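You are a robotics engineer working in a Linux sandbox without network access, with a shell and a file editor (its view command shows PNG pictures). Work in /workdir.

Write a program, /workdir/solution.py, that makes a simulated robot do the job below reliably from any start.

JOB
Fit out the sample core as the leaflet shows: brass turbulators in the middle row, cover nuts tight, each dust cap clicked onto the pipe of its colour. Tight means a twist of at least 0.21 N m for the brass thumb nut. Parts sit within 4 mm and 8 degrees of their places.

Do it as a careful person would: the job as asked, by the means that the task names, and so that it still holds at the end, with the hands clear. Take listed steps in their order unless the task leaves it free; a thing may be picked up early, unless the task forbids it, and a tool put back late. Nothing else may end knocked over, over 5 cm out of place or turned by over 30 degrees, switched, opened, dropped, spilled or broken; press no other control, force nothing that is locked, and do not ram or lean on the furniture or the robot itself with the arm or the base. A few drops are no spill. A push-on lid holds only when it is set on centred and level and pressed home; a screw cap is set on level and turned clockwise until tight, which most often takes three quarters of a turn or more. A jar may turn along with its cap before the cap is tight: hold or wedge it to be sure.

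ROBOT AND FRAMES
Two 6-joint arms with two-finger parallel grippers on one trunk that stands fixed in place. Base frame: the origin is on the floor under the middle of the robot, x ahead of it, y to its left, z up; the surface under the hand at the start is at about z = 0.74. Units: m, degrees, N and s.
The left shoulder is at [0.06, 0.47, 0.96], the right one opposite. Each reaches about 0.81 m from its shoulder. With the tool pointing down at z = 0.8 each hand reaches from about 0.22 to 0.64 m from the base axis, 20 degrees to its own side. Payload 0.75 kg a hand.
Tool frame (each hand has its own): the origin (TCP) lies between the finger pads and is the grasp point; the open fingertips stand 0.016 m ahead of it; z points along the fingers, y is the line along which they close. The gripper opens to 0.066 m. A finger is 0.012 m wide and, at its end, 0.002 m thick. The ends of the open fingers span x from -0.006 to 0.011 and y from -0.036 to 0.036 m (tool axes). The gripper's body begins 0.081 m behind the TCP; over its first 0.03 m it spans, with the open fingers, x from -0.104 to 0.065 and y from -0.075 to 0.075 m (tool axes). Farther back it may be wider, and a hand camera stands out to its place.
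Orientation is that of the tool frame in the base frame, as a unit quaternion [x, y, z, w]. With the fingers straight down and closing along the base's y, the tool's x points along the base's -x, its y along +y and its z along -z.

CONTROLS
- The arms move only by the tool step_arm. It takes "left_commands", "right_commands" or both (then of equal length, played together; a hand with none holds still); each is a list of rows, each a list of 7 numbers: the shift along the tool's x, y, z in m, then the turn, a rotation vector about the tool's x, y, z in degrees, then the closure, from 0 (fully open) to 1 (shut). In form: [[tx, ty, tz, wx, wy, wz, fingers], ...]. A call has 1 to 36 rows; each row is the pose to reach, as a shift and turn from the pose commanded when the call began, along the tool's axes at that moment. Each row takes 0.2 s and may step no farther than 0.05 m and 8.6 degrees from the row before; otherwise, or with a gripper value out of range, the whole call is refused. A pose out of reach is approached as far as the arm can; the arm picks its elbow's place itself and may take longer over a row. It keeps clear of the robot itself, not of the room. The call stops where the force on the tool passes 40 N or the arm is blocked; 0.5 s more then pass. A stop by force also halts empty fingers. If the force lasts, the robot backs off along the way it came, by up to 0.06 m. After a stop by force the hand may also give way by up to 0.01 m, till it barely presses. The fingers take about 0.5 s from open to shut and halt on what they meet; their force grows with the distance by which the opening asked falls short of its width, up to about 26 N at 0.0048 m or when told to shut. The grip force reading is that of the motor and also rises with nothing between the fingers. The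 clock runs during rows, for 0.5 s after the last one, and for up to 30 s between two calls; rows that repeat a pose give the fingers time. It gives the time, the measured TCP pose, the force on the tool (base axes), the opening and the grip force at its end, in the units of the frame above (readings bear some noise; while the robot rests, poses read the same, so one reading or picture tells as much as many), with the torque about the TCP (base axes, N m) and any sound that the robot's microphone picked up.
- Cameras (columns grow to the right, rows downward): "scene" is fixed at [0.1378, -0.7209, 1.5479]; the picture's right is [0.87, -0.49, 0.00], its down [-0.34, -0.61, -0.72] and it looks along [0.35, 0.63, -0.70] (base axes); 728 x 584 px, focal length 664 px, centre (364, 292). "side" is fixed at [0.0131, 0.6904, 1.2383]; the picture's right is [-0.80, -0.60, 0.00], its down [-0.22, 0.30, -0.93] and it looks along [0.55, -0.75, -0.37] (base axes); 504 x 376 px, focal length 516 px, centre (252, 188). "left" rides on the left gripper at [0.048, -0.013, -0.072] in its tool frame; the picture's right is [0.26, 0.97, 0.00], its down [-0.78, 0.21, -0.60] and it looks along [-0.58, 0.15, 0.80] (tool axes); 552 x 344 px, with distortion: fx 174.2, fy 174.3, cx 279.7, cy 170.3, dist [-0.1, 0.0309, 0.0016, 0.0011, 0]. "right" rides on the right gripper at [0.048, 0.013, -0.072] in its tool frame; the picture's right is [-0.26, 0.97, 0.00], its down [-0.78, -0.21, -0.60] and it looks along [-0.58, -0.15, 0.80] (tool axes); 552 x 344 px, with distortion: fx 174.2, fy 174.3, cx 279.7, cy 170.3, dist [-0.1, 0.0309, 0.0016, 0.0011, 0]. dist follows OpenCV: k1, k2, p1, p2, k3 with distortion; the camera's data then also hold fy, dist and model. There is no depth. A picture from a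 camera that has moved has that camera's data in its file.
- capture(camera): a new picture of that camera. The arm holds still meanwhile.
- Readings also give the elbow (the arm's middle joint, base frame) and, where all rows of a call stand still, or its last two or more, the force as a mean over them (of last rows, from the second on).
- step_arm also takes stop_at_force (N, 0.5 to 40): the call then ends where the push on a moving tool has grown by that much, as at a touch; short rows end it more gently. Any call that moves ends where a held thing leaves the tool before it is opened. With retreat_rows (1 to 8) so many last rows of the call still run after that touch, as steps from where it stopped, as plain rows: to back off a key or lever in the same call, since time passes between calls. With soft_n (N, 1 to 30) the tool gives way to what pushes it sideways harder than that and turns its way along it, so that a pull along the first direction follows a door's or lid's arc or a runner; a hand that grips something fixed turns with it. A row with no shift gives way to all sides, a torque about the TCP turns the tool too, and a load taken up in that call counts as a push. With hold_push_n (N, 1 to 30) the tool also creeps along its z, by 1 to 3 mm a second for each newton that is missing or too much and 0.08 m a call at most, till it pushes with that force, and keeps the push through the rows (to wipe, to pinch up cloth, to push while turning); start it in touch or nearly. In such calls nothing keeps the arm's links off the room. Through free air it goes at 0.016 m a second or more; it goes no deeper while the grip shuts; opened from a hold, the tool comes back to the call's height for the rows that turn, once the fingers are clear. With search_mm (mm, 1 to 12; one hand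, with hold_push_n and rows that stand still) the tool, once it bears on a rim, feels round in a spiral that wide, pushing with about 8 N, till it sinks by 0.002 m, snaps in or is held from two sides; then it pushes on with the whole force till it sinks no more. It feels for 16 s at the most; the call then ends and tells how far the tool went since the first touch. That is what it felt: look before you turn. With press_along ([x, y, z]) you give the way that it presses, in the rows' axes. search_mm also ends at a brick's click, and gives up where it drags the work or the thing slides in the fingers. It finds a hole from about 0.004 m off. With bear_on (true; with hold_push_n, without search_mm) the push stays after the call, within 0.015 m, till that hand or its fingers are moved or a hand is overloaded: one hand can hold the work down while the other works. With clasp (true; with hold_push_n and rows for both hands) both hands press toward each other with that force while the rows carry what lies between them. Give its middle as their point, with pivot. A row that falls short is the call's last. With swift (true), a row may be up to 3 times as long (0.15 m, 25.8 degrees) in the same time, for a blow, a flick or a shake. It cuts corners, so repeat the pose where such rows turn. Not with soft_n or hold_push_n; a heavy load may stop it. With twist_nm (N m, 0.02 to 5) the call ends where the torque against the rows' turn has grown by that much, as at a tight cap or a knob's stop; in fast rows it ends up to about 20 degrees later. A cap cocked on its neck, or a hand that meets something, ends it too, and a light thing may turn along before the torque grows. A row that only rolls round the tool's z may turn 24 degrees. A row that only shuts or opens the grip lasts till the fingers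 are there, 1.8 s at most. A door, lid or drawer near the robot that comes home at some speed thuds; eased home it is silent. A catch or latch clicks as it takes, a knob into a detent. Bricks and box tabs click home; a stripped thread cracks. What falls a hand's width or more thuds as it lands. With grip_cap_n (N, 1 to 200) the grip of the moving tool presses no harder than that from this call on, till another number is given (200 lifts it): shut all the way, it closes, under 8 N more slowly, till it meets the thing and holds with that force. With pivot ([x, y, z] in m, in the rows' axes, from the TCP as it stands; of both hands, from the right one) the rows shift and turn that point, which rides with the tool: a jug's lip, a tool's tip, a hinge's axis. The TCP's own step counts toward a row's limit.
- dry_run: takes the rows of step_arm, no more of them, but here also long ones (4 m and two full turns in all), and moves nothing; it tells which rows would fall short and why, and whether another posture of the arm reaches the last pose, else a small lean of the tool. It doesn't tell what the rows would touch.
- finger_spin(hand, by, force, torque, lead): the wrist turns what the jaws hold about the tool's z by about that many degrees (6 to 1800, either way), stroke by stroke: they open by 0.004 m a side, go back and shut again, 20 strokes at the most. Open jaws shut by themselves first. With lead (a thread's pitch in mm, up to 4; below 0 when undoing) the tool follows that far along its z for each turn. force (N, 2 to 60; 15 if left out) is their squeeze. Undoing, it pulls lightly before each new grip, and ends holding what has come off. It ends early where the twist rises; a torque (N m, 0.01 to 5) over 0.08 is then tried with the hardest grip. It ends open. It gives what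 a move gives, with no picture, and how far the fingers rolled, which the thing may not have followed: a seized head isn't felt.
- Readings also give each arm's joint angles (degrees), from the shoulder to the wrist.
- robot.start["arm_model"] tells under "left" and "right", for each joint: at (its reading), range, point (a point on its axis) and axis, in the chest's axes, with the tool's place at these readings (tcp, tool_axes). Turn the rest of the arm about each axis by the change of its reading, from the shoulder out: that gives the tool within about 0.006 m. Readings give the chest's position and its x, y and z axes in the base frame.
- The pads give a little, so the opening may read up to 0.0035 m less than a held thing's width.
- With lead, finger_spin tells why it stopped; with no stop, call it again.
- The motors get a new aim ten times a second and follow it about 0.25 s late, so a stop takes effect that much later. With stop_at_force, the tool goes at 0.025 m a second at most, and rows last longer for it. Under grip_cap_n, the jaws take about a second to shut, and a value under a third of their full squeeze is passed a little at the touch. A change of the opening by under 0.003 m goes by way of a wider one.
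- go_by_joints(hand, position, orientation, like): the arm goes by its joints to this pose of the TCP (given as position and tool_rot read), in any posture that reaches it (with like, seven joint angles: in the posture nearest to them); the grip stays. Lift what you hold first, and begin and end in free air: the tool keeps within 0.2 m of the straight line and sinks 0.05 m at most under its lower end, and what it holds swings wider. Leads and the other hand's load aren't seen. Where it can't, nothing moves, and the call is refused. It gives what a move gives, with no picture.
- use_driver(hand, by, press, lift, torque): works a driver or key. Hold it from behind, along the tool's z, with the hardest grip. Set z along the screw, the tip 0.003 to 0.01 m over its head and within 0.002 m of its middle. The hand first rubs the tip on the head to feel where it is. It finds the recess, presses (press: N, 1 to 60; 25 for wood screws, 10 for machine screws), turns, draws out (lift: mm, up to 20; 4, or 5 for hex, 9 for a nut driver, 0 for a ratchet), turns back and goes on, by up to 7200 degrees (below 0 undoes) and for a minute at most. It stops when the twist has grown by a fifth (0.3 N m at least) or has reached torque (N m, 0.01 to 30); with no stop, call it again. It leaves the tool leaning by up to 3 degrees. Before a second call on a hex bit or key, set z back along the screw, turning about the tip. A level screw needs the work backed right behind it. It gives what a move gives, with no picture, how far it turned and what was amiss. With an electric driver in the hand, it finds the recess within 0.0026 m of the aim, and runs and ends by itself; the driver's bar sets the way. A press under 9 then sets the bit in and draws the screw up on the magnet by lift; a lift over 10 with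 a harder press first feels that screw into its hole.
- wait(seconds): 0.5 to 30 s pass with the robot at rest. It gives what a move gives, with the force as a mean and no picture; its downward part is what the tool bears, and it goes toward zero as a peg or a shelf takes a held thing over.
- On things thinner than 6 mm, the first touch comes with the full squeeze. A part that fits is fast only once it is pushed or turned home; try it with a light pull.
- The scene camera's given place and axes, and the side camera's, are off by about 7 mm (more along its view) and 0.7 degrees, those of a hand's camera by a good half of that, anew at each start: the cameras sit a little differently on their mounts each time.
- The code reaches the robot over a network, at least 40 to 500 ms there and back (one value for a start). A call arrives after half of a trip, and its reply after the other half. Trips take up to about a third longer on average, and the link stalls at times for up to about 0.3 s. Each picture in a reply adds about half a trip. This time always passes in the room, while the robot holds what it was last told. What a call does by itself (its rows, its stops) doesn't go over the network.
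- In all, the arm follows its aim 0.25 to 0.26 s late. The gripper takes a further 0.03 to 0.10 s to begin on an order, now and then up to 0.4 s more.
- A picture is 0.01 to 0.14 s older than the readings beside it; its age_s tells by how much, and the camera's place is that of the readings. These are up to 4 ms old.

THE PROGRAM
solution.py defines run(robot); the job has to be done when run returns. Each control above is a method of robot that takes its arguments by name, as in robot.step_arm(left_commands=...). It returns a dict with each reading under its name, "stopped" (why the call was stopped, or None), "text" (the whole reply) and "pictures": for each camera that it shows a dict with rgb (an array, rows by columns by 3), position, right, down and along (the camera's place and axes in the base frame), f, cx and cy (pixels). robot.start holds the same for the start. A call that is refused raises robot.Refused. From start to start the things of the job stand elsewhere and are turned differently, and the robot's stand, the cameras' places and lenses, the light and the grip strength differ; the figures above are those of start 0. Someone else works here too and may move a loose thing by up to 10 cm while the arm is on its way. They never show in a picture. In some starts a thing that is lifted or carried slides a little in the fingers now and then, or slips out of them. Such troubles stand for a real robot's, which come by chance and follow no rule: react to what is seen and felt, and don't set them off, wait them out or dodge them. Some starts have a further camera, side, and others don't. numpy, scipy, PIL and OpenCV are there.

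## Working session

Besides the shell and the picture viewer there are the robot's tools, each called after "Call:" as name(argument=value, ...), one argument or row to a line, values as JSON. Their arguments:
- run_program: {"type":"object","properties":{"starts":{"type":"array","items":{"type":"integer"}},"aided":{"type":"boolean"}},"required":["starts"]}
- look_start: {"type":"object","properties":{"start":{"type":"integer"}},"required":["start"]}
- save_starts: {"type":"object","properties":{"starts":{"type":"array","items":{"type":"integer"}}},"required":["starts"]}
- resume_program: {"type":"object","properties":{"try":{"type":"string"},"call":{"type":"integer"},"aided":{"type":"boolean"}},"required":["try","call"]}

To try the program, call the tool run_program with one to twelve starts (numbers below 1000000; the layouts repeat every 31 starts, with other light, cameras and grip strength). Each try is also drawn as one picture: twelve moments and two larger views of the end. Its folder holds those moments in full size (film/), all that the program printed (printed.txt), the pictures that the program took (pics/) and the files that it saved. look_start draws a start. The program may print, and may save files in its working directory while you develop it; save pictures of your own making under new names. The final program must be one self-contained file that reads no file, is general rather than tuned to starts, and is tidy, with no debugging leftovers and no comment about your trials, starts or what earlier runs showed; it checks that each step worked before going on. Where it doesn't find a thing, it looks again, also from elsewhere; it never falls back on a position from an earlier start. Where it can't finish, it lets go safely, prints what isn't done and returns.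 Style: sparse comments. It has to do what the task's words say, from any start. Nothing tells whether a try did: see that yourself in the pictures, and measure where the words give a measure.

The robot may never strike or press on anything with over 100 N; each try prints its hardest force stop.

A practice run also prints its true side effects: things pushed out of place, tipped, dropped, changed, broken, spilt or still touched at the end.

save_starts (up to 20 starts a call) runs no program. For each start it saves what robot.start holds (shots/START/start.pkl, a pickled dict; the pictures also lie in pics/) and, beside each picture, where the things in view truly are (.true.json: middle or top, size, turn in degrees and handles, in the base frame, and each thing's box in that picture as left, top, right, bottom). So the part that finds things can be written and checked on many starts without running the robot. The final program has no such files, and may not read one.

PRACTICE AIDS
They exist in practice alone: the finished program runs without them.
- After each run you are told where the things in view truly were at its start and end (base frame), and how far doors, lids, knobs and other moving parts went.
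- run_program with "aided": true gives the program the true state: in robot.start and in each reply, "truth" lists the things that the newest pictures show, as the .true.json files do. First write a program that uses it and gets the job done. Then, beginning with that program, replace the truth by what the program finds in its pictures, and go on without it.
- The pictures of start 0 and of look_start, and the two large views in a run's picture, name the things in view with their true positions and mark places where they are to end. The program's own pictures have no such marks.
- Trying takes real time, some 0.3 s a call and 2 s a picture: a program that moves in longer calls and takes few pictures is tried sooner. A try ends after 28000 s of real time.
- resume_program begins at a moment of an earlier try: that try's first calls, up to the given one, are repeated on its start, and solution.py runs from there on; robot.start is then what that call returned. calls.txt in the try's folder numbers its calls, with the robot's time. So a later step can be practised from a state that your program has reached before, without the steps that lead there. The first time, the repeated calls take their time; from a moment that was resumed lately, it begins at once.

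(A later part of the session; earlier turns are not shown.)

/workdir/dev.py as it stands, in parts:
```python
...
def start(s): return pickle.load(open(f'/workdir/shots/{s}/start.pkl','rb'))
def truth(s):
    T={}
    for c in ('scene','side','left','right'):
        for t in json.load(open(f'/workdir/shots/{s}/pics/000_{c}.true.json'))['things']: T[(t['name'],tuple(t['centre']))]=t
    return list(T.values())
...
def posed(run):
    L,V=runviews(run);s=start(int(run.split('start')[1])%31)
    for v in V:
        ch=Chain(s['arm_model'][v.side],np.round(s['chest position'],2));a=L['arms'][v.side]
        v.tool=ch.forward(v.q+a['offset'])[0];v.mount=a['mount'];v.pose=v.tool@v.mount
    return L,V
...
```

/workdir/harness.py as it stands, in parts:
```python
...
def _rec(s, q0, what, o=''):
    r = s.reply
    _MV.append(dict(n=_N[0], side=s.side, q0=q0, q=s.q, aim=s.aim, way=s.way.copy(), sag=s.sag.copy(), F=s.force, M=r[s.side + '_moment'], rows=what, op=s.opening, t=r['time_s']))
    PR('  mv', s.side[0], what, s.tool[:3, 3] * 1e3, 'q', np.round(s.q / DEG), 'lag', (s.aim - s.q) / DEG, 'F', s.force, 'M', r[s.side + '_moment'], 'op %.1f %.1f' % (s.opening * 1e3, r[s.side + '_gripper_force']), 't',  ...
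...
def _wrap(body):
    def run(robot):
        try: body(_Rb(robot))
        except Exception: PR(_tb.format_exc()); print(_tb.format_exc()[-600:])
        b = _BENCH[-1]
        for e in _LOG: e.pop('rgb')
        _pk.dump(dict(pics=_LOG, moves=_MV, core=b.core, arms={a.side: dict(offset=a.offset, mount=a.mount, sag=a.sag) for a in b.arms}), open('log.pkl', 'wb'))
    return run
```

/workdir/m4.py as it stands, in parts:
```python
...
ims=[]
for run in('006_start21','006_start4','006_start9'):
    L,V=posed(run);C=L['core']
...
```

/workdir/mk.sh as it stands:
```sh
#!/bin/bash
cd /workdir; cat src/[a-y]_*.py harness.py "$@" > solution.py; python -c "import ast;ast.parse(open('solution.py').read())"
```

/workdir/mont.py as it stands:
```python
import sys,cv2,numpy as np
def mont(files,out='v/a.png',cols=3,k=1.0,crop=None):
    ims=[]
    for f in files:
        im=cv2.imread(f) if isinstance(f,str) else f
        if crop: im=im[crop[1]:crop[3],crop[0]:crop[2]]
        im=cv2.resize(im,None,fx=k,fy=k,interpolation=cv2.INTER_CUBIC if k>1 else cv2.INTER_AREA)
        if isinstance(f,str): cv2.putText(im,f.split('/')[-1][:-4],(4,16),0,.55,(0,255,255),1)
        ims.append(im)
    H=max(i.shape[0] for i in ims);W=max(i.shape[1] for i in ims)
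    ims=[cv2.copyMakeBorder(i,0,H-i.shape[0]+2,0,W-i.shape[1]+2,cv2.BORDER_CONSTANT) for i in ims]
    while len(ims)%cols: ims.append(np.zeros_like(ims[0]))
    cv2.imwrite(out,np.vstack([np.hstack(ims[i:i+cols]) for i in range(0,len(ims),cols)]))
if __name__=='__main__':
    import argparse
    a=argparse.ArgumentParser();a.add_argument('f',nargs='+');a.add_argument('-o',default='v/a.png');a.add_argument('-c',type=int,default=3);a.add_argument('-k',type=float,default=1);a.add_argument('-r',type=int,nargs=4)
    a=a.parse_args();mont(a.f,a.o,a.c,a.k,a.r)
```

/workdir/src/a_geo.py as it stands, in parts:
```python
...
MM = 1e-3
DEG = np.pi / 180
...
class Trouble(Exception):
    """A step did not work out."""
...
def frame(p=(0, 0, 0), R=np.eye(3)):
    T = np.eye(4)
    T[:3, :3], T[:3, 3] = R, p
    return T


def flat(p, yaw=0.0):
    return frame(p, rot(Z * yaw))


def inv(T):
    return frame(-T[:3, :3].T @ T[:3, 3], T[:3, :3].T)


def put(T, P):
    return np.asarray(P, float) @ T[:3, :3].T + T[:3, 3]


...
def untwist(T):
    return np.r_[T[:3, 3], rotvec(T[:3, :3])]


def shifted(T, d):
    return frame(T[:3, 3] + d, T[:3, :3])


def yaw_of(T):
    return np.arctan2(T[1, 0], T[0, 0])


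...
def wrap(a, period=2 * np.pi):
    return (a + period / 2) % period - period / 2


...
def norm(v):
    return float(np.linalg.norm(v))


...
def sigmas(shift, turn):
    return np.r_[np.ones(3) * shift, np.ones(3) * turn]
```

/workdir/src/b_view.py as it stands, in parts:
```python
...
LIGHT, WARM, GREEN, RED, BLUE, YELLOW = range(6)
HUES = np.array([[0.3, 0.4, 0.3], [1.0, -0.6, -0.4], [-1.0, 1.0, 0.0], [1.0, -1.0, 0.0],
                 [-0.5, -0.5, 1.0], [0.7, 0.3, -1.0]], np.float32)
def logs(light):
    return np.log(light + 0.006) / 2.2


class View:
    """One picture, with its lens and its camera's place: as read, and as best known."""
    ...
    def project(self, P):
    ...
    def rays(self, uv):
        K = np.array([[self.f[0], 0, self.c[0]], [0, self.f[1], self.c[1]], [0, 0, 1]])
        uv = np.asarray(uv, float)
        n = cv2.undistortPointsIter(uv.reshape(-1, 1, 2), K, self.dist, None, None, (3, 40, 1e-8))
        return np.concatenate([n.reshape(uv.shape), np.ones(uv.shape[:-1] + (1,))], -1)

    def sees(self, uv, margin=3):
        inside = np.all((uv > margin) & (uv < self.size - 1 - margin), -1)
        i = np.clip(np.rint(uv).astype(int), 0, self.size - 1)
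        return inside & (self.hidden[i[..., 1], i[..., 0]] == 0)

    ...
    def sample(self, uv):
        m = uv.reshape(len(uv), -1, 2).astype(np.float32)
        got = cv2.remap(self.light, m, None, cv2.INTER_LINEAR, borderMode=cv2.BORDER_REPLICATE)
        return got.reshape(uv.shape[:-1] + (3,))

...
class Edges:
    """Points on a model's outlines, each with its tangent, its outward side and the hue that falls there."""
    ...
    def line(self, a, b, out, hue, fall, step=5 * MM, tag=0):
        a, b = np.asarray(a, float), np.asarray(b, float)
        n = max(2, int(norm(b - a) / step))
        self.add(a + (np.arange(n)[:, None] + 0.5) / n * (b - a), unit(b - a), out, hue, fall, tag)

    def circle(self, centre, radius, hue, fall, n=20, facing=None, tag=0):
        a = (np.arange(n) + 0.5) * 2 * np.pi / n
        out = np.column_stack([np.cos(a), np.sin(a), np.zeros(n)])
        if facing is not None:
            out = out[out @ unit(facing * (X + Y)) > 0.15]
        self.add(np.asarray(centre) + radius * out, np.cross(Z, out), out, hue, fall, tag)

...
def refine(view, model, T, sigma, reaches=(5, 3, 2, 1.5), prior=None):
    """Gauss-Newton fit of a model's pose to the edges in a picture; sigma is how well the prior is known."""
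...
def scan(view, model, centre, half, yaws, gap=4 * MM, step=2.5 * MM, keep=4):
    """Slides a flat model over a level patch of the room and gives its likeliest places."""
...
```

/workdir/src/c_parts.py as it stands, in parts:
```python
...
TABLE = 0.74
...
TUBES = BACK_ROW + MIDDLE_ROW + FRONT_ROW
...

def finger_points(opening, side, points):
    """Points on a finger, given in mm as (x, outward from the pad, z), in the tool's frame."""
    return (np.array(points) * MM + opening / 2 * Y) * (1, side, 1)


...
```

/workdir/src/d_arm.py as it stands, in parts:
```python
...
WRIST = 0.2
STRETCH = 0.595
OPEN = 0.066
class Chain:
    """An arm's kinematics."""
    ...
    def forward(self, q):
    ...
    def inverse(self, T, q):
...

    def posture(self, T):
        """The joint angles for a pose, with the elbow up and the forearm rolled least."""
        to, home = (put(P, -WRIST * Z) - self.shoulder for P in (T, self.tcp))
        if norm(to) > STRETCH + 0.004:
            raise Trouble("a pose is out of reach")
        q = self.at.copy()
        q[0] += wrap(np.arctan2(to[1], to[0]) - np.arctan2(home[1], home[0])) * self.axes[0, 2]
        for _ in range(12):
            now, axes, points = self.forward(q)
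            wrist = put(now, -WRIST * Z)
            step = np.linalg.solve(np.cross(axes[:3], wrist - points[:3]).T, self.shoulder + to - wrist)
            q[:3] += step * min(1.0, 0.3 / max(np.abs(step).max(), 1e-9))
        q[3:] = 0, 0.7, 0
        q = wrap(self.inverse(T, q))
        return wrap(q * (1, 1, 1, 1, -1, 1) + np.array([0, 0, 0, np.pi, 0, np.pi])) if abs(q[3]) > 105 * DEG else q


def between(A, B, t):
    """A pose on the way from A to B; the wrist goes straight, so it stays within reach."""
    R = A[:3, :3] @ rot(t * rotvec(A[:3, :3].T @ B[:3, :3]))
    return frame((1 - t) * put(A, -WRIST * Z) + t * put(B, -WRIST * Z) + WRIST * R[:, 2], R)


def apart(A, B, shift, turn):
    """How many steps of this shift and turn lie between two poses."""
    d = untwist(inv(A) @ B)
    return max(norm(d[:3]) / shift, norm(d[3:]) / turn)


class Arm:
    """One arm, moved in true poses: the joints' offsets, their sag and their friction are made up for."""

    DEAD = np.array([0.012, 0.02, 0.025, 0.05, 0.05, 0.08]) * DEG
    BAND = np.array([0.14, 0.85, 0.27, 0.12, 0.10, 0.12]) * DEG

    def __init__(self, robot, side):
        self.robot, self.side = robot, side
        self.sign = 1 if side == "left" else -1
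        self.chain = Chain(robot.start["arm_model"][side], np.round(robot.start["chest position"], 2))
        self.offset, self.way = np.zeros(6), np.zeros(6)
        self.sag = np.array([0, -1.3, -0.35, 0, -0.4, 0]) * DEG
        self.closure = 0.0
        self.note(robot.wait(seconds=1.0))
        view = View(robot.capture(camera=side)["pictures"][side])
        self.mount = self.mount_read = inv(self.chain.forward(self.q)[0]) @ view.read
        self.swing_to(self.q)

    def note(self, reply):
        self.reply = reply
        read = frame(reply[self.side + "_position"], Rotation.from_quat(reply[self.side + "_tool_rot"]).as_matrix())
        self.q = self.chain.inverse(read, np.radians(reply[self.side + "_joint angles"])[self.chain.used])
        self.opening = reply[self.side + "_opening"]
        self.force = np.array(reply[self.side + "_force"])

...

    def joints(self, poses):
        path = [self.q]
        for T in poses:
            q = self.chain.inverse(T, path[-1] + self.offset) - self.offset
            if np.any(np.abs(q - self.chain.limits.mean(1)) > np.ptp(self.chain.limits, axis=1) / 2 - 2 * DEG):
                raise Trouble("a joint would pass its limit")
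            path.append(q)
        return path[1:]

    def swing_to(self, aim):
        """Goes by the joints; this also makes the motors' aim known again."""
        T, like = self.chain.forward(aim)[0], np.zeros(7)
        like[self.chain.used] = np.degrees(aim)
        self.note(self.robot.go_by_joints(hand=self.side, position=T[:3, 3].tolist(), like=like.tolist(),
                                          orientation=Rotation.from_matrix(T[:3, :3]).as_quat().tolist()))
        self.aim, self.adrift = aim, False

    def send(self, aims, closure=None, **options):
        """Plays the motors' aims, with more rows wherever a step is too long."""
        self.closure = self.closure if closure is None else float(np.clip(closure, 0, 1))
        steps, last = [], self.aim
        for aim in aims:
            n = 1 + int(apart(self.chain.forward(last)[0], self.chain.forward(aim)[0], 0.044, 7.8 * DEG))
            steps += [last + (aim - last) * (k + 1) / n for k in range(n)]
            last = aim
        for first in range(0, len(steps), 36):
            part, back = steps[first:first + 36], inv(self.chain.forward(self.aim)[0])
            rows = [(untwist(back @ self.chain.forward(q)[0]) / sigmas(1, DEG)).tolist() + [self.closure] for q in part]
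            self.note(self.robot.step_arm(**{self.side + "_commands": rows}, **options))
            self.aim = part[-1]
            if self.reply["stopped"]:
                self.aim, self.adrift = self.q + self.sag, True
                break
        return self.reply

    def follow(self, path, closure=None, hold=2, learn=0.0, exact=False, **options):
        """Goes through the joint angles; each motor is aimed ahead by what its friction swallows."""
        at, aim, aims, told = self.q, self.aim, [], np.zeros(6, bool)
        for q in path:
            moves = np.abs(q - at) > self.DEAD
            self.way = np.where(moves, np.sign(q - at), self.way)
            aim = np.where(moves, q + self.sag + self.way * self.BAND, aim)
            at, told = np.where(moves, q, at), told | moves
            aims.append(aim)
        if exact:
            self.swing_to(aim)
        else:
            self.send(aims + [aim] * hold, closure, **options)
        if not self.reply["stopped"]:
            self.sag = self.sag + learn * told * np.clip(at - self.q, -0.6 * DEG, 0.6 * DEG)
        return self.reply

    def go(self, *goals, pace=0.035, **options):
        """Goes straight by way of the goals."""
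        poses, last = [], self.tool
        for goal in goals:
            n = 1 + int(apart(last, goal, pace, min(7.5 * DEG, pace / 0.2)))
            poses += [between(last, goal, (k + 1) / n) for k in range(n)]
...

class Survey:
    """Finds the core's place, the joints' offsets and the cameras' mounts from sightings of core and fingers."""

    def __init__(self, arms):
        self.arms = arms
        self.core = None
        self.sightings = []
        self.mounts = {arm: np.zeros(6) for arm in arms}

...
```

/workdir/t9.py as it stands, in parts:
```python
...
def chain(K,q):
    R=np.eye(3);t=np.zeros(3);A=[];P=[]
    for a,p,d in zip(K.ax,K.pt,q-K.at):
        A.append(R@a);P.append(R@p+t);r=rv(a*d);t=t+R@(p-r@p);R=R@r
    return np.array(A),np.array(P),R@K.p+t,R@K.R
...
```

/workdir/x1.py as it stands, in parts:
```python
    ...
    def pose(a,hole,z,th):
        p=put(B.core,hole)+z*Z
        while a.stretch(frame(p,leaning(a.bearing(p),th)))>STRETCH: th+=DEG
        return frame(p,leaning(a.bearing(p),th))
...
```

View /workdir/v/a.png

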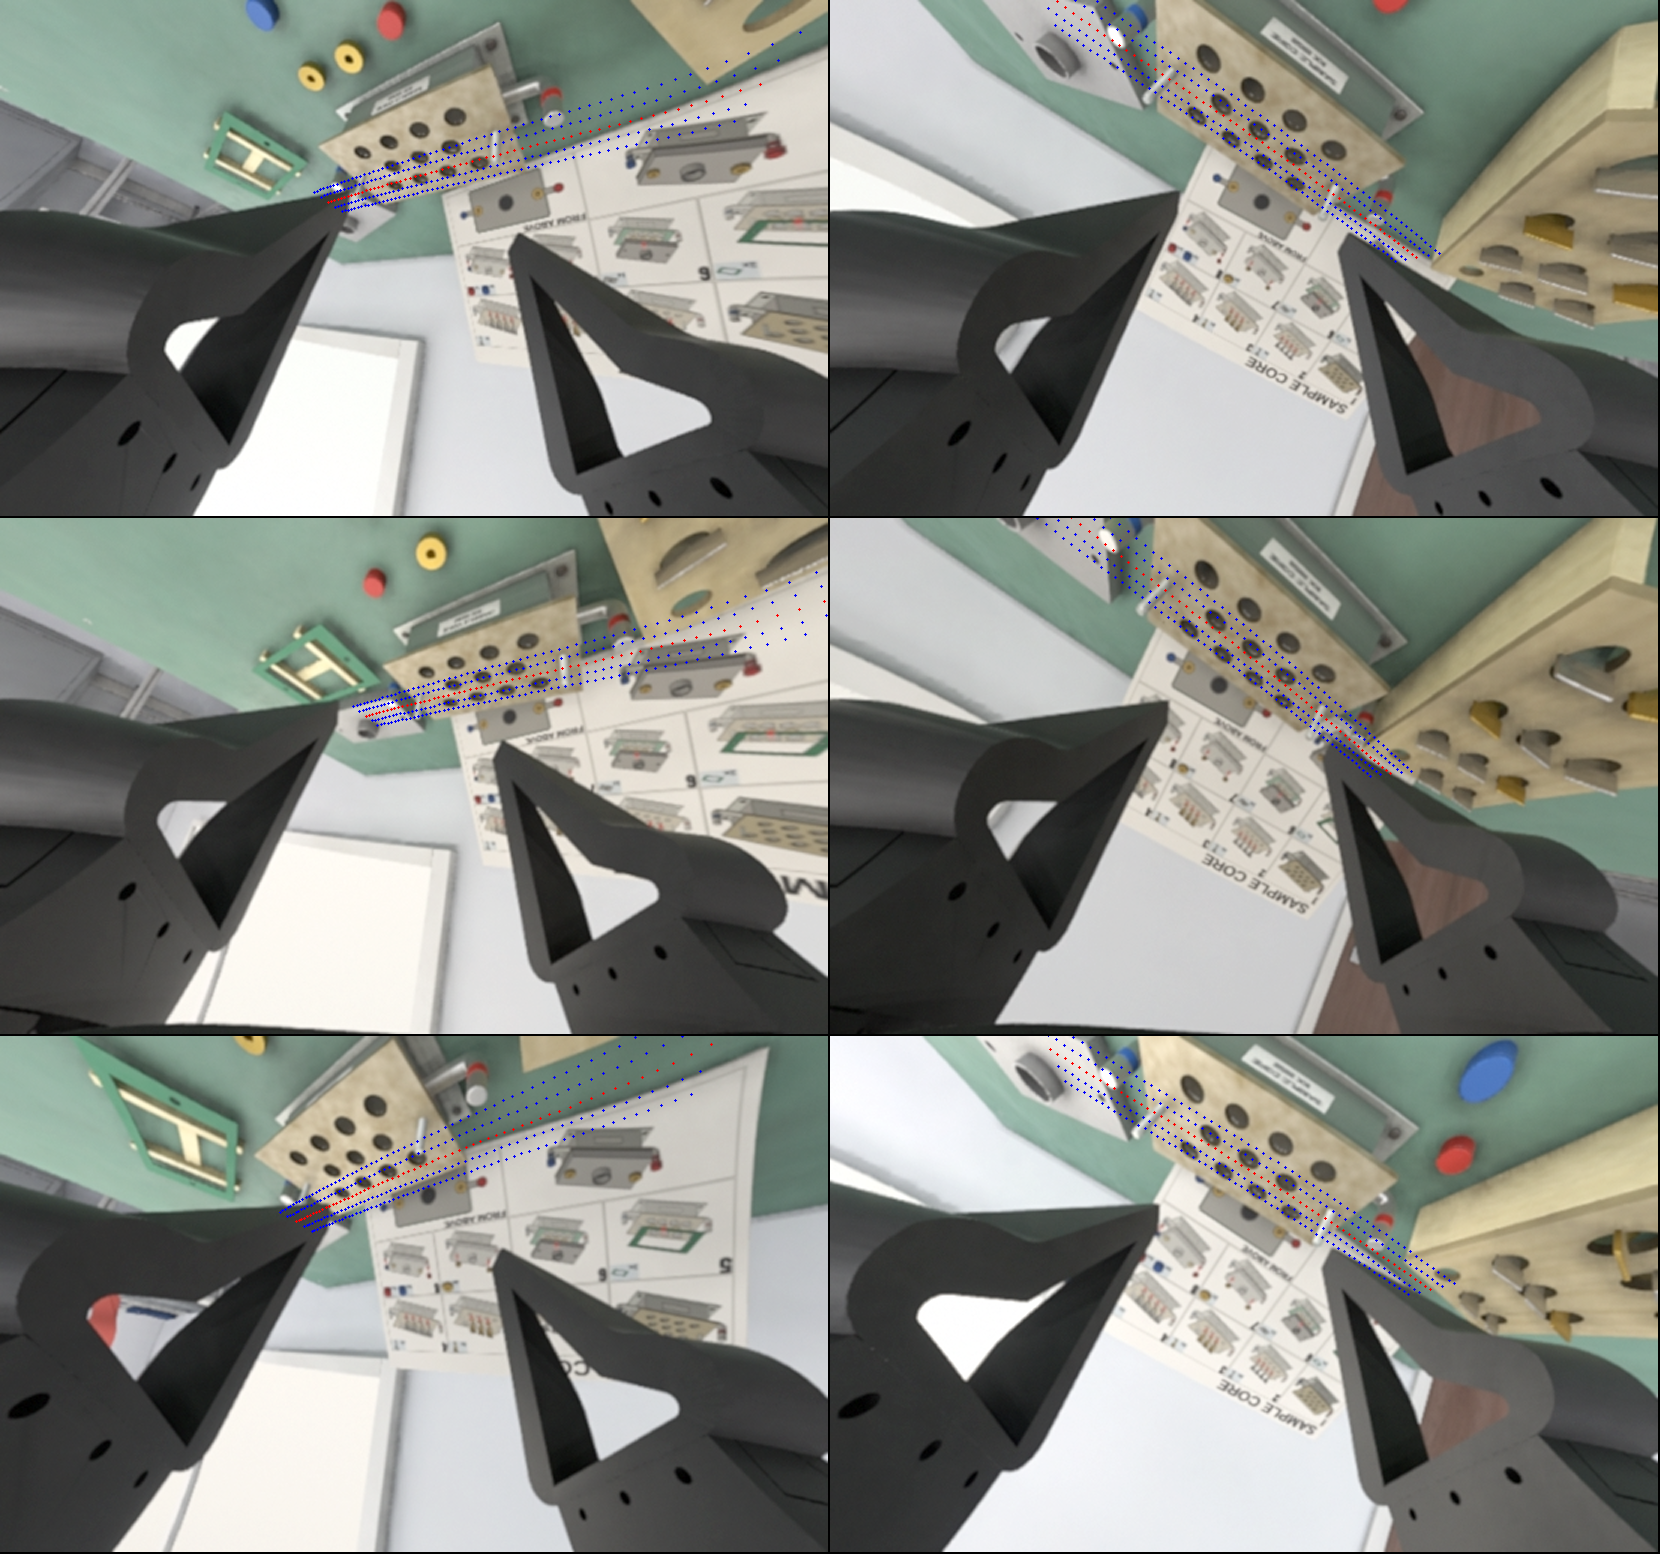

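```bash
cd /workdir && cat > m5.py <<'EOF'
from dev import *
v=View(start(0)['pictures']['scene']);o=v.pose[:3,3];ray=lambda u:v.pose[:3,:3]@v.rays(np.array([u],float))[0]
r=ray((482,340));BR=o+r*(.742-o[2])/r[2];r=ray((585,183));TR=o+r*(BR[1]-o[1])/r[1];r=ray((418,67));TL=o+r*(TR[2]-o[2])/r[2];print(BR*1e3,TR*1e3,TL*1e3,np.degrees(np.arctan2(TR[2]-BR[2],TR[0]-BR[0])))
C=pickle.load(open('cores.pkl','rb'))
for s in range(31):
    st=start(s);sh={k:Chain(st['arm_model'][k],np.round(st['chest position'],2)).shoulder for k in('left','right')}
    c=np.array([C[s][0]-.005,C[s][1],.812]);tr=truth(s);tb=[t for t in tr if 'turb' in t['name']];P=np.array([t['centre'] for t in tb])
    DL=np.array([norm((c+h-sh['left'])[:2]) for h in TUBES]);DR=np.array([norm((c+h-sh['right'])[:2]) for h in TUBES])
    yaw=np.mean([wrap(t['yaw']+90,180) for t in tb])
    print(s,'core %.3f %.3f'%tuple(c[:2]),'far',(DL>.745).sum(),(DL>.76).sum(),'maxL %.3f'%DL.max(),'best %.3f'%np.minimum(DL,DR).max(),'stage %.3f'%np.maximum(DL,DR).min(),'rack %.3f %.3f %3.0f'%(*P.mean(0)[:2],yaw),'Dl %.2f-%.2f'%tuple(f(np.linalg.norm(P[:,:2]-sh['left'][:2],axis=1)) for f in(min,max)),'Dr %.2f'%min(np.linalg.norm(P[:,:2]-sh['right'][:2],axis=1)),len(tb), sh['left'] if s<2 else '')
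EOF
python m5.py
```

```text
[ 654.61 -190.07  742.  ] [ 795.84 -190.07  999.8 ] [784.18 231.92 999.8 ] 61.285048216042476
0 core 0.535 -0.066 far 3 1 maxL 0.780 best 0.685 stage 0.652 rack 0.498 0.229  12 Dl 0.43-0.56 Dr 0.75 11 [0.06 0.47 0.96]
1 core 0.585 0.034 far 0 0 maxL 0.744 best 0.719 stage 0.692 rack 0.563 0.309 -28 Dl 0.46-0.61 Dr 0.88 11 [0.06 0.47 0.96]
2 core 0.531 -0.076 far 4 1 maxL 0.785 best 0.676 stage 0.657 rack 0.413 0.186 -24 Dl 0.38-0.53 Dr 0.70 11 
3 core 0.531 -0.032 far 1 0 maxL 0.752 best 0.680 stage 0.653 rack 0.540 0.216  -6 Dl 0.47-0.61 Dr 0.77 11 
4 core 0.629 0.026 far 3 1 maxL 0.782 best 0.759 stage 0.718 rack 0.531 0.224  17 Dl 0.46-0.59 Dr 0.76 11 
5 core 0.523 -0.018 far 0 0 maxL 0.736 best 0.682 stage 0.638 rack 0.493 0.257  31 Dl 0.42-0.54 Dr 0.77 11 
6 core 0.527 -0.070 far 2 1 maxL 0.778 best 0.677 stage 0.650 rack 0.519 0.226  27 Dl 0.46-0.57 Dr 0.76 11 
7 core 0.545 -0.044 far 1 1 maxL 0.770 best 0.690 stage 0.662 rack 0.493 0.216   4 Dl 0.43-0.57 Dr 0.74 11 
8 core 0.587 -0.050 far 5 4 maxL 0.803 best 0.726 stage 0.687 rack 0.535 0.181  -6 Dl 0.48-0.63 Dr 0.74 11 
9 core 0.543 -0.062 far 3 1 maxL 0.782 best 0.694 stage 0.655 rack 0.451 0.187  -9 Dl 0.41-0.55 Dr 0.70 11 
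10 core 0.589 0.014 far 1 1 maxL 0.760 best 0.729 stage 0.687 rack 0.510 0.306  -9 Dl 0.41-0.55 Dr 0.83 11 
11 core 0.531 0.030 far 0 0 maxL 0.707 best 0.681 stage 0.651 rack 0.492 0.337  10 Dl 0.38-0.52 Dr 0.84 11 
12 core 0.535 0.022 far 0 0 maxL 0.716 best 0.689 stage 0.648 rack 0.440 0.294   0 Dl 0.35-0.49 Dr 0.79 11 
13 core 0.525 -0.076 far 3 1 maxL 0.781 best 0.671 stage 0.653 rack 0.498 0.237 -26 Dl 0.43-0.57 Dr 0.78 11 
14 core 0.537 -0.070 far 3 1 maxL 0.785 best 0.684 stage 0.657 rack 0.491 0.178   5 Dl 0.45-0.58 Dr 0.71 11 
15 core 0.575 -0.006 far 1 1 maxL 0.764 best 0.713 stage 0.683 rack 0.562 0.252 -18 Dl 0.48-0.62 Dr 0.82 11 
16 core 0.533 -0.064 far 2 1 maxL 0.777 best 0.685 stage 0.650 rack 0.470 0.208 -40 Dl 0.42-0.57 Dr 0.75 11 
17 core 0.537 0.034 far 0 0 maxL 0.709 best 0.683 stage 0.658 rack 0.412 0.294  13 Dl 0.32-0.46 Dr 0.77 11 
18 core 0.539 0.044 far 0 0 maxL 0.703 best 0.686 stage 0.658 rack 0.540 0.301  -4 Dl 0.44-0.58 Dr 0.84 11 
19 core 0.529 -0.048 far 1 1 maxL 0.763 best 0.681 stage 0.648 rack 0.457 0.217  23 Dl 0.41-0.52 Dr 0.72 11 
20 core 0.525 0.042 far 0 0 maxL 0.694 best 0.674 stage 0.650 rack 0.563 0.266  -8 Dl 0.47-0.62 Dr 0.82 11 
21 core 0.569 -0.020 far 1 1 maxL 0.769 best 0.716 stage 0.670 rack 0.477 0.220  32 Dl 0.43-0.54 Dr 0.73 11 
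22 core 0.527 -0.026 far 0 0 maxL 0.745 best 0.681 stage 0.646 rack 0.520 0.244  28 Dl 0.45-0.57 Dr 0.77 11 
23 core 0.529 -0.066 far 2 1 maxL 0.776 best 0.681 stage 0.648 rack 0.399 0.216 -13 Dl 0.35-0.49 Dr 0.71 11 
24 core 0.519 -0.142 far 7 7 maxL 0.830 best 0.624 stage 0.700 rack 0.499 0.162 -32 Dl 0.47-0.61 Dr 0.72 11 
25 core 0.525 -0.020 far 0 0 maxL 0.739 best 0.683 stage 0.640 rack 0.530 0.275   5 Dl 0.44-0.58 Dr 0.81 11 
26 core 0.535 0.042 far 0 0 maxL 0.702 best 0.681 stage 0.657 rack 0.560 0.290   9 Dl 0.46-0.60 Dr 0.83 11 
27 core 0.527 -0.072 far 2 1 maxL 0.780 best 0.675 stage 0.651 rack 0.509 0.192  29 Dl 0.47-0.58 Dr 0.72 11 
28 core 0.511 -0.062 far 1 1 maxL 0.762 best 0.670 stage 0.633 rack 0.465 0.203  -5 Dl 0.41-0.55 Dr 0.72 11 
29 core 0.541 -0.022 far 1 0 maxL 0.751 best 0.694 stage 0.652 rack 0.462 0.269 -14 Dl 0.38-0.52 Dr 0.78 11 
30 core 0.581 -0.058 far 5 4 maxL 0.805 best 0.725 stage 0.679 rack 0.476 0.171  13 Dl 0.44-0.57 Dr 0.69 11 
```

```bash
cd /workdir && python - <<'EOF'
import re
p=open('src/c_parts.py').read()
p=p.replace('''def finger_points(''','''SLOTS = [np.array([0.046 * i, 0.040 * j, 0]) for i in (-1.5, -0.5, 0.5, 1.5) for j in (-1, 0, 1)]
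HALF_RACK = (0.092, 0.070)
HALF_TAB, TAB, BLADE = 14 * MM, 14 * MM, 66 * MM
STUDS = [0.085 * Y, -0.085 * Y]
STUD = 36 * MM
PIPES = [np.array([0, 0.135, 0.003]), np.array([0, -0.135, 0.003])]


def rack_model(eye):
    e = Edges()
    for n, slot in enumerate(SLOTS):
        e.circle(slot, 10.5 * MM, LIGHT, -0.4, 16, tag=n)
    for out, along, d, w in ((X, Y, *HALF_RACK), (-X, Y, *HALF_RACK), (Y, X, *HALF_RACK[::-1]), (-Y, X, *HALF_RACK[::-1])):
        if eye @ out < d:
            e.line(d * out - (w - 4 * MM) * along, d * out + (w - 4 * MM) * along, out, WARM, 0.25, tag=-1)
    return e


def finger_points(''')
p+='''

def hand_cloud(opening, sign):
    """Points on the hand's surface in the tool's frame, each with the room it is to be given."""
    def ring(z, x0, x1, y0, y1):
        return [(x, y, z) for x in (x0, (x0 + x1) / 2, x1) for y in np.linspace(y0, y1, 2 + int((y1 - y0) / 12))]

    zs = np.r_[15.4:-20:-3.0, -22:-80:-6.0]
    knots = (-80, -53, -43, -20, 12, 15.4)
    sections = zip(zs, *(np.interp(zs, knots, v) for v in ((-25, -26, -23, -15, -3, -2), (22, 24, 23, 17, 8.6, 6),
                                                           (8, 7, 6, 3, 0.3, 0), (33, 33, 32, 20, 4.5, 3))))
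    finger = [point for section in sections for point in ring(*section)]
    rest = (ring(-81, -24, 24, -75, 75) + ring(-105, -24, 24, -75, 75) + ring(-96, -104, -60, -25, 25)
            + ring(-130, -40, 40, -40, 40) + ring(-165, -40, 40, -40, 40)
            + [(x, y - 14 * sign, z) for depth, reach in ((-70, 58), (-82, 66), (-94, 62))
               for x, y, z in ring(depth, 32, reach, -13, 13)])
    P = np.vstack([finger_points(opening, side, finger) for side in (-1, 1)] + [np.array(rest) * MM])
    return P, np.interp(P[:, 2], (-0.07, 0.012), (5 * MM, 1.5 * MM))


def block(T, half, top, radius=0.0):
    """An obstacle that stands on the table: a box with rounded sides, up to a height above its frame."""
    return [T[0, 3], T[1, 3], yaw_of(T), half[0], half[1], radius, T[2, 3] + top]


def gaps(P, blocks):
    """How far each point is from the nearest obstacle, or from the table."""
    x, y, yaw, hx, hy, radius, top = np.array(blocks).T
    dx, dy = P[:, :1] - x, P[:, 1:2] - y
    u = np.abs(dx * np.cos(yaw) + dy * np.sin(yaw)) - hx
    v = np.abs(dy * np.cos(yaw) - dx * np.sin(yaw)) - hy
    side = np.hypot(np.maximum(u, 0), np.maximum(v, 0)) + np.minimum(np.maximum(u, v), 0) - radius
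    over = P[:, 2:] - top
    gap = np.hypot(np.maximum(side, 0), np.maximum(over, 0)) + np.minimum(np.maximum(side, over), 0)
    return np.minimum(gap.min(1), P[:, 2] - TABLE)
'''
open('src/c_parts.py','w').write(p)

p=open('src/d_arm.py').read()
a=p.index('    def send(self');b=p.index('class Survey')
p=p[:a]+'''    def send(self, aims, closure=None, **options):
        """Plays the motors' aims, with more rows wherever a step is too long."""
        self.closure = self.closure if closure is None else float(np.clip(closure, 0, 1))
        steps, last = [], self.aim
        for aim in aims:
            n = 1 + int(apart(self.chain.forward(last)[0], self.chain.forward(aim)[0], 0.044, 7.8 * DEG))
            steps += [last + (aim - last) * (k + 1) / n for k in range(n)]
            last = aim
        for first in range(0, len(steps), 36):
            poses, back = [self.chain.forward(q)[0] for q in steps[first:first + 36]], inv(self.chain.forward(self.aim)[0])
            rows = [(untwist(back @ T) / sigmas(1, DEG)).tolist() + [self.closure] for T in poses]
            self.note(self.robot.step_arm(**{self.side + "_commands": rows}, **options))
            if self.reply["stopped"]:
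                self.aim = self.q
                break
            self.aim = self.chain.inverse(poses[-1], self.q)
        return self.reply

    def follow(self, path, closure=None, hold=2, fresh=True, **options):
        """Goes through the joint angles; each motor is aimed ahead by what its friction swallows."""
        sag = self.SAG if fresh else self.aim - self.q - self.way * self.BAND
        at, aim, aims = self.q, self.aim, []
        for q in path:
            moves = np.abs(q - at) > self.DEAD
            self.way = np.where(moves, np.sign(q - at), self.way)
            aim = np.where(moves, q + sag + self.way * self.BAND, aim)
            at = np.where(moves, q, at)
            aims.append(aim)
        return self.send(aims + [aim] * hold, closure, **options)

    def go(self, *goals, pace=0.035, **options):
        """Goes straight by way of the goals."""
        poses, last = [], self.tool
        for goal in goals:
            n = 1 + int(apart(last, goal, pace, min(7.5 * DEG, pace / 0.2)))
            poses += [between(last, goal, (k + 1) / n) for k in range(n)]
            last = goal
        return self.follow(self.joints(poses), **options)

    def creep(self, shift, pace=0.006, hold=1, **options):
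        """Shifts the tool a little, with the motors' lag taken as it is now."""
        return self.go(shifted(self.tool, shift), pace=pace, hold=hold, fresh=False, **options)

    def settle(self, point, target, heights, within=0.5 * MM, tries=3):
        """Lowers a point of the tool onto the vertical through a target, step by step."""
        for height in heights:
            self.creep((target + height * Z - put(self.tool, point)) * (0.75, 0.75, 0.85))
        for _ in range(tries):
            miss = target + heights[-1] * Z - put(self.tool, point)
            if norm(miss[:2]) < within and miss[2] > -1.5 * MM:
                break
            self.creep(0.75 * np.r_[miss[:2], min(miss[2], -0.4 * MM)])
        return put(self.tool, point) - target

    def lowest(self, T):
        return put(T, np.vstack([self.cloud, self.load]))[:, 2].min()

    def travel(self, goal, floor, opening=None):
        """Rises, crosses by the joints with the hand and its load above a floor, and sinks to the goal."""
        closure = None if opening is None else 1 - opening / OPEN
        here = self.tool
        rise = self.joints([shifted(here, h * Z) for h in steps_to(floor - self.lowest(here), 0.03)])
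        above = shifted(goal, max(0.0, floor - self.lowest(goal)) * Z)
        start, end = (rise or [self.q])[-1], self.chain.posture(above) - self.offset
        n = 1 + int(max(np.abs((end - start) / np.radians([5, 6, 8, 12, 8, 12]))))
        cross = []
        for k in range(n):
            q = start + (end - start) * (k + 1) / n
            T = self.chain.forward(q + self.offset)[0]
            cross.append(self.chain.carry(q + self.offset, put(T, -WRIST * Z) + max(0.0, floor - self.lowest(T)) * Z) - self.offset)
        sink = self.joints([shifted(above, -h * Z) for h in steps_to(above[2, 3] - goal[2, 3], 0.025)], cross[-1])
        if rise and closure is not None:
            self.follow(rise, hold=0)
            rise = []
        self.follow(rise + cross + sink, closure)
        if self.reply["stopped"]:
            raise Trouble("the %s arm was stopped on its way" % self.side)

    def grip(self, opening, rows=2, **options):
        return self.send([self.aim] * rows, 1 - opening / OPEN, **options)


'''+p[b:]
p=p.replace('''    def joints(self, poses):
        path = [self.q]''','''    def joints(self, poses, start=None):
        path = [self.q if start is None else start]''')
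p=p.replace('''        self.aim, self.adrift = aim, False''','''        self.aim = aim''')
p=p.replace('''        self.sag = np.array([0, -1.3, -0.35, 0, -0.4, 0]) * DEG
        self.closure = 0.0''','''        self.closure = 0.0
        self.cloud, self.load = hand_cloud(OPEN, self.sign)[0], np.zeros((0, 3))''')
p=p.replace('''    BAND = np.array([0.14, 0.85, 0.27, 0.12, 0.10, 0.12]) * DEG''','''    BAND = np.array([0.13, 0.85, 0.25, 0.08, 0.08, 0.08]) * DEG
    SAG = np.array([0, -1.3, -0.35, 0, -0.4, 0]) * DEG''')
a=p.index('    def posture(self');b=p.index('def between')
p=p[:a]+'''    def carry(self, q, wrist):
        """Brings the wrist to a point by the three great joints."""
        q = q.copy()
        for _ in range(12):
            now, axes, points = self.forward(q)
            at = put(now, -WRIST * Z)
            if norm(wrist - at) < 1e-5:
                break
            step = np.linalg.solve(np.cross(axes[:3], at - points[:3]).T, wrist - at)
            q[:3] += step * min(1.0, 0.3 / np.abs(step).max())
        return q

    def posture(self, T):
        """The joint angles for a pose, with the elbow up and the forearm rolled least."""
        to, home = (put(P, -WRIST * Z) - self.shoulder for P in (T, self.tcp))
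        if norm(to) > STRETCH + 0.004:
            raise Trouble("a pose is out of reach")
        q = self.at.copy()
        q[0] += wrap(np.arctan2(to[1], to[0]) - np.arctan2(home[1], home[0])) * self.axes[0, 2]
        q = self.carry(q, self.shoulder + to)
        q[3:] = 0, 0.7, 0
        q = wrap(self.inverse(T, q))
        return wrap(q * (1, 1, 1, 1, -1, 1) + np.array([0, 0, 0, np.pi, 0, np.pi])) if abs(q[3]) > 125 * DEG else q


def steps_to(length, step):
    n = int(np.ceil(length / step)) if length > MM else 0
    return [length * (k + 1) / n for k in range(n)]


'''+p[b:]
open('src/d_arm.py','w').write(p)
h=open('harness.py').read().replace("sag=s.sag.copy(), ","").replace(", sag=a.sag","")
open('harness.py','w').write(h)
EOF
cat > t20.py <<'EOF'
from dev import *
ims=[]
for run in('006_start21','006_start4','006_start9'):
    L,V=posed(run);C=L['core'];tr=V[0].truth
    tb=[t for t in tr if 'turb' in t['name']];P=np.array([t['centre'] for t in tb]);yaw=np.radians(np.mean([t['yaw'] for t in tb])+90)
    R0=flat([*P.mean(0)[:2],C[2,3]],yaw)@frame([.069/11,-.04/11,0])
    for i in range(9,16):
        v=V[i];t0=time.time()
        pl=scan(v,rack_model,np.array([.49,.25,C[2,3]]),(.14,.15),np.arange(-48,49,4)*DEG,keep=3)
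        fs=[refine(v,rack_model,inv(v.pose)@p,np.r_[5,5,1,.3*DEG/MM,.3*DEG/MM,3*DEG/MM]*MM,(5,3,2,1.5)) for p in pl]
        f=max(fs,key=lambda f:f.count);T=v.pose@f.T
        print(run,i,[(x.count,round(x.share,2)) for x in fs],untwist(inv(R0)@T)/sigmas(MM,DEG),'%.1f'%(time.time()-t0))
        if f.count>150:
            def tone(P):
                uv=v.project(put(f.T,P));ok=v.sees(uv,1)
                return np.median(logs(v.sample(uv[ok][None]))[0]@HUES.T,0) if ok.sum()>len(P)/2 else np.full(6,np.nan)
            wood=tone(np.array([[x,y,0] for x in(-.085,.085) for y in np.linspace(-.06,.06,9)]+[[x,y,0] for y in(-.063,.063) for x in np.linspace(-.08,.08,9)]))
            D=np.array([tone(np.array([s+[0,y,z] for y in np.linspace(-.009,.009,5) for z in(.007,.009,.011)]))-wood for s in SLOTS])
            print('   eye',inv(f.T)[:3,3]*1e3,'\n   Y',D[:,YELLOW],'\n   L',D[:,LIGHT])
EOF
python t20.py
```

```text
006_start21 9 [(22, 0.14), (11, 0.09), (13, 0.16)] [ -64.82 -100.57    0.07    0.01    0.04    5.11] 0.4
006_start21 10 [(43, 0.61), (39, 0.27), (26, 0.38)] [-4.34  1.02 -1.    0.    0.18  1.39] 0.4
006_start21 11 [(229, 0.84), (133, 0.53), (132, 0.49)] [-2.44  1.53 -1.18  0.05  0.1   1.17] 0.4
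   eye [-66.2   92.54 228.22] 
   Y [-0.26  0.22 -0.32  0.4  -0.27 -0.3  -0.16 -0.21  0.51  0.   -0.15 -0.11] 
   L [ 0.04 -0.34 -0.02 -0.33 -0.19 -0.13 -0.28 -0.53 -0.76 -0.46 -0.57 -0.62]
006_start21 12 [(215, 0.82), (136, 0.56), (151, 0.57)] [-2.59  1.44 -1.44  0.03 -0.01  1.25] 0.4
   eye [-67.93  98.66 127.56] 
   Y [-0.27  0.29 -0.3   0.54 -0.15 -0.2  -0.07 -0.05  0.63  0.02 -0.07 -0.02] 
   L [ 0.39 -0.33  0.23 -0.78 -0.59 -0.41 -0.5  -0.49 -0.78  0.   -0.5  -0.51]
006_start21 13 [(230, 0.84), (144, 0.61), (164, 0.61)] [-2.08  2.3  -1.21 -0.1   0.08  1.09] 0.4
   eye [ 26.13 127.17 113.07] 
   Y [-0.01  0.61  0.01  0.19 -0.09 -0.1  -0.16 -0.24  0.28  0.01 -0.07 -0.06] 
   L [-0.69 -0.94 -0.69 -0.46 -0.47 -0.7  -0.39  0.26  0.02 -0.01 -0.51 -0.62]
006_start21 14 [(213, 0.79), (121, 0.54), (151, 0.57)] [-1.68  2.5  -1.46 -0.03  0.05  1.08] 0.4
   eye [ 48.83 105.58  97.02] 
   Y [-0.01  0.64  0.03  0.38 -0.04 -0.06  0.   -0.08  0.38  0.01 -0.12 -0.13] 
   L [-0.63 -0.95 -0.63 -0.87 -0.7  -0.61 -0.72 -0.6  -0.89  0.02 -0.33 -0.57]
006_start21 15 [(208, 0.75), (145, 0.5), (135, 0.64)] [-2.76  1.27 -1.36  0.07  0.01  1.27] 0.4
   eye [-127.78   43.98  152.01] 
   Y [-0.08  0.45 -0.13  0.64 -0.09 -0.09 -0.06 -0.07  0.65  0.01 -0.08 -0.07] 
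   L [-0.34 -0.55 -0.32 -0.72 -0.48 -0.47 -0.44 -0.43 -0.7   0.03 -0.48 -0.49]
006_start4 9 [(55, 0.76), (26, 0.15), (47, 0.39)] [-0.52 -5.85 -1.82  0.1   0.18  0.34] 0.4
006_start4 10 [(106, 0.76), (83, 0.4), (83, 0.32)] [-0.63 -6.55 -1.88 -0.02  0.03  0.15] 0.4
006_start4 11 [(197, 0.78), (126, 0.51), (127, 0.47)] [ 0.61 -5.76 -1.17  0.04  0.08  0.12] 0.4
   eye [-92.34  78.66 230.18] 
   Y [-0.27  0.24 -0.29  0.56 -0.24 -0.28 -0.15 -0.17  0.6   0.03 -0.14 -0.1 ] 
   L [ 0.15 -0.19  0.   -0.54 -0.45 -0.32 -0.32 -0.56 -0.83 -0.31 -0.62 -0.65]
006_start4 12 [(174, 0.71), (125, 0.54), (120, 0.59)] [ 0.21 -5.7  -1.66 -0.02  0.06  0.06] 0.4
   eye [-94.85  80.56 131.07] 
   Y [-0.18  0.31 -0.25  0.63 -0.1  -0.11 -0.06 -0.06  0.68  0.   -0.07 -0.06] 
   L [-0.21 -0.25 -0.01 -0.76 -0.54 -0.5  -0.49 -0.48 -0.78  0.02 -0.54 -0.55]
006_start4 13 [(213, 0.79), (140, 0.55), (138, 0.51)] [ 0.74 -5.76 -1.68 -0.08  0.11  0.  ] 0.4
   eye [-11.05 136.5  118.09] 
   Y [-0.1   0.57 -0.06  0.17 -0.22 -0.15 -0.19 -0.12  0.5   0.   -0.06 -0.06] 
   L [-0.66 -0.91 -0.6  -0.1   0.11 -0.64  0.16 -0.41 -0.65 -0.06 -0.55 -0.63]
006_start4 14 [(207, 0.78), (138, 0.62), (126, 0.51)] [ 0.85 -5.77 -1.67 -0.03  0.18 -0.05] 0.4
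   eye [ 15.9  120.7  103.28] 
   Y [-0.03  0.65 -0.01  0.2  -0.07 -0.04 -0.18 -0.23  0.34 -0.   -0.05 -0.06] 
   L [-0.67 -0.97 -0.65 -0.29 -0.43 -0.73 -0.14  0.17 -0.02  0.   -0.58 -0.6 ]
006_start4 15 [(191, 0.69), (124, 0.57), (131, 0.47)] [-0.12 -6.12 -1.48  0.   -0.    0.1 ] 0.4
   eye [-141.45    9.58  156.39] 
   Y [-0.11  0.56 -0.12  0.68 -0.1  -0.07 -0.05 -0.07  0.65  0.   -0.09 -0.07] 
   L [-0.38 -0.59 -0.39 -0.69 -0.52 -0.5  -0.45 -0.48 -0.75  0.05 -0.51 -0.54]
006_start9 9 [(21, 0.12), (31, 1.0), (23, 0.09)] [-0.77 -2.72 -0.77  0.03  0.09 -0.36] 0.3
006_start9 10 [(84, 0.77), (54, 0.58), (63, 0.48)] [-0.01 -3.91 -1.45  0.08  0.11 -0.22] 0.4
006_start9 11 [(223, 0.78), (152, 0.56), (119, 0.42)] [ 0.2  -3.7  -1.    0.01  0.07 -0.39] 0.3
   eye [-109.73   36.35  229.68] 
   Y [-0.24  0.26 -0.26  0.58 -0.19 -0.21 -0.1  -0.1   0.66  0.01 -0.08 -0.08] 
   L [ 0.02 -0.25 -0.14 -0.81 -0.55 -0.5  -0.45 -0.56 -0.85 -0.24 -0.61 -0.62]
006_start9 12 [(194, 0.75), (140, 0.56), (126, 0.61)] [ 0.23 -3.43 -1.8   0.03  0.04 -0.31] 0.4
   eye [-113.68   40.56  130.09] 
   Y [-0.03  0.45 -0.13  0.71 -0.06 -0.05 -0.02 -0.02  0.72 -0.   -0.04   nan] 
   L [-0.36 -0.61 -0.48 -0.8  -0.56 -0.51 -0.51 -0.52 -0.82  0.06 -0.53   nan]
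006_start9 13 [(212, 0.82), (148, 0.58), (123, 0.56)] [ 0.93 -3.23 -1.14 -0.2   0.01 -0.37] 0.3
   eye [-48.23 112.03 121.28] 
   Y [-0.13  0.42 -0.2   0.49 -0.13 -0.22 -0.04 -0.02  0.68 -0.01 -0.01 -0.  ] 
   L [-0.14 -0.88  0.14 -0.76 -0.7  -0.06 -0.47 -0.65 -0.9   0.07 -0.64 -0.64]
006_start9 14 [(214, 0.84), (136, 0.52), (122, 0.64)] [ 1.05 -3.02 -1.09 -0.21  0.03 -0.43] 0.4
   eye [-19.03 102.33 106.82] 
   Y [-0.04  0.6  -0.02  0.3  -0.19 -0.19 -0.08 -0.03  0.57 -0.    0.    0.02] 
   L [-0.6  -0.94 -0.58 -0.22  0.12  0.01 -0.25 -0.61 -0.89  0.08 -0.65 -0.6 ]
006_start9 15 [(196, 0.73), (140, 0.51), (130, 0.58)] [ 0.57 -3.83 -1.27  0.02 -0.03 -0.28] 0.4
   eye [-136.61  -38.38  157.98] 
   Y [-0.15  0.55 -0.1   0.63 -0.08 -0.07 -0.04 -0.05  0.69  0.   -0.05 -0.04] 
   L [-0.35 -0.66 -0.48 -0.78 -0.51 -0.44 -0.44 -0.43 -0.73  0.06 -0.49 -0.51]
```

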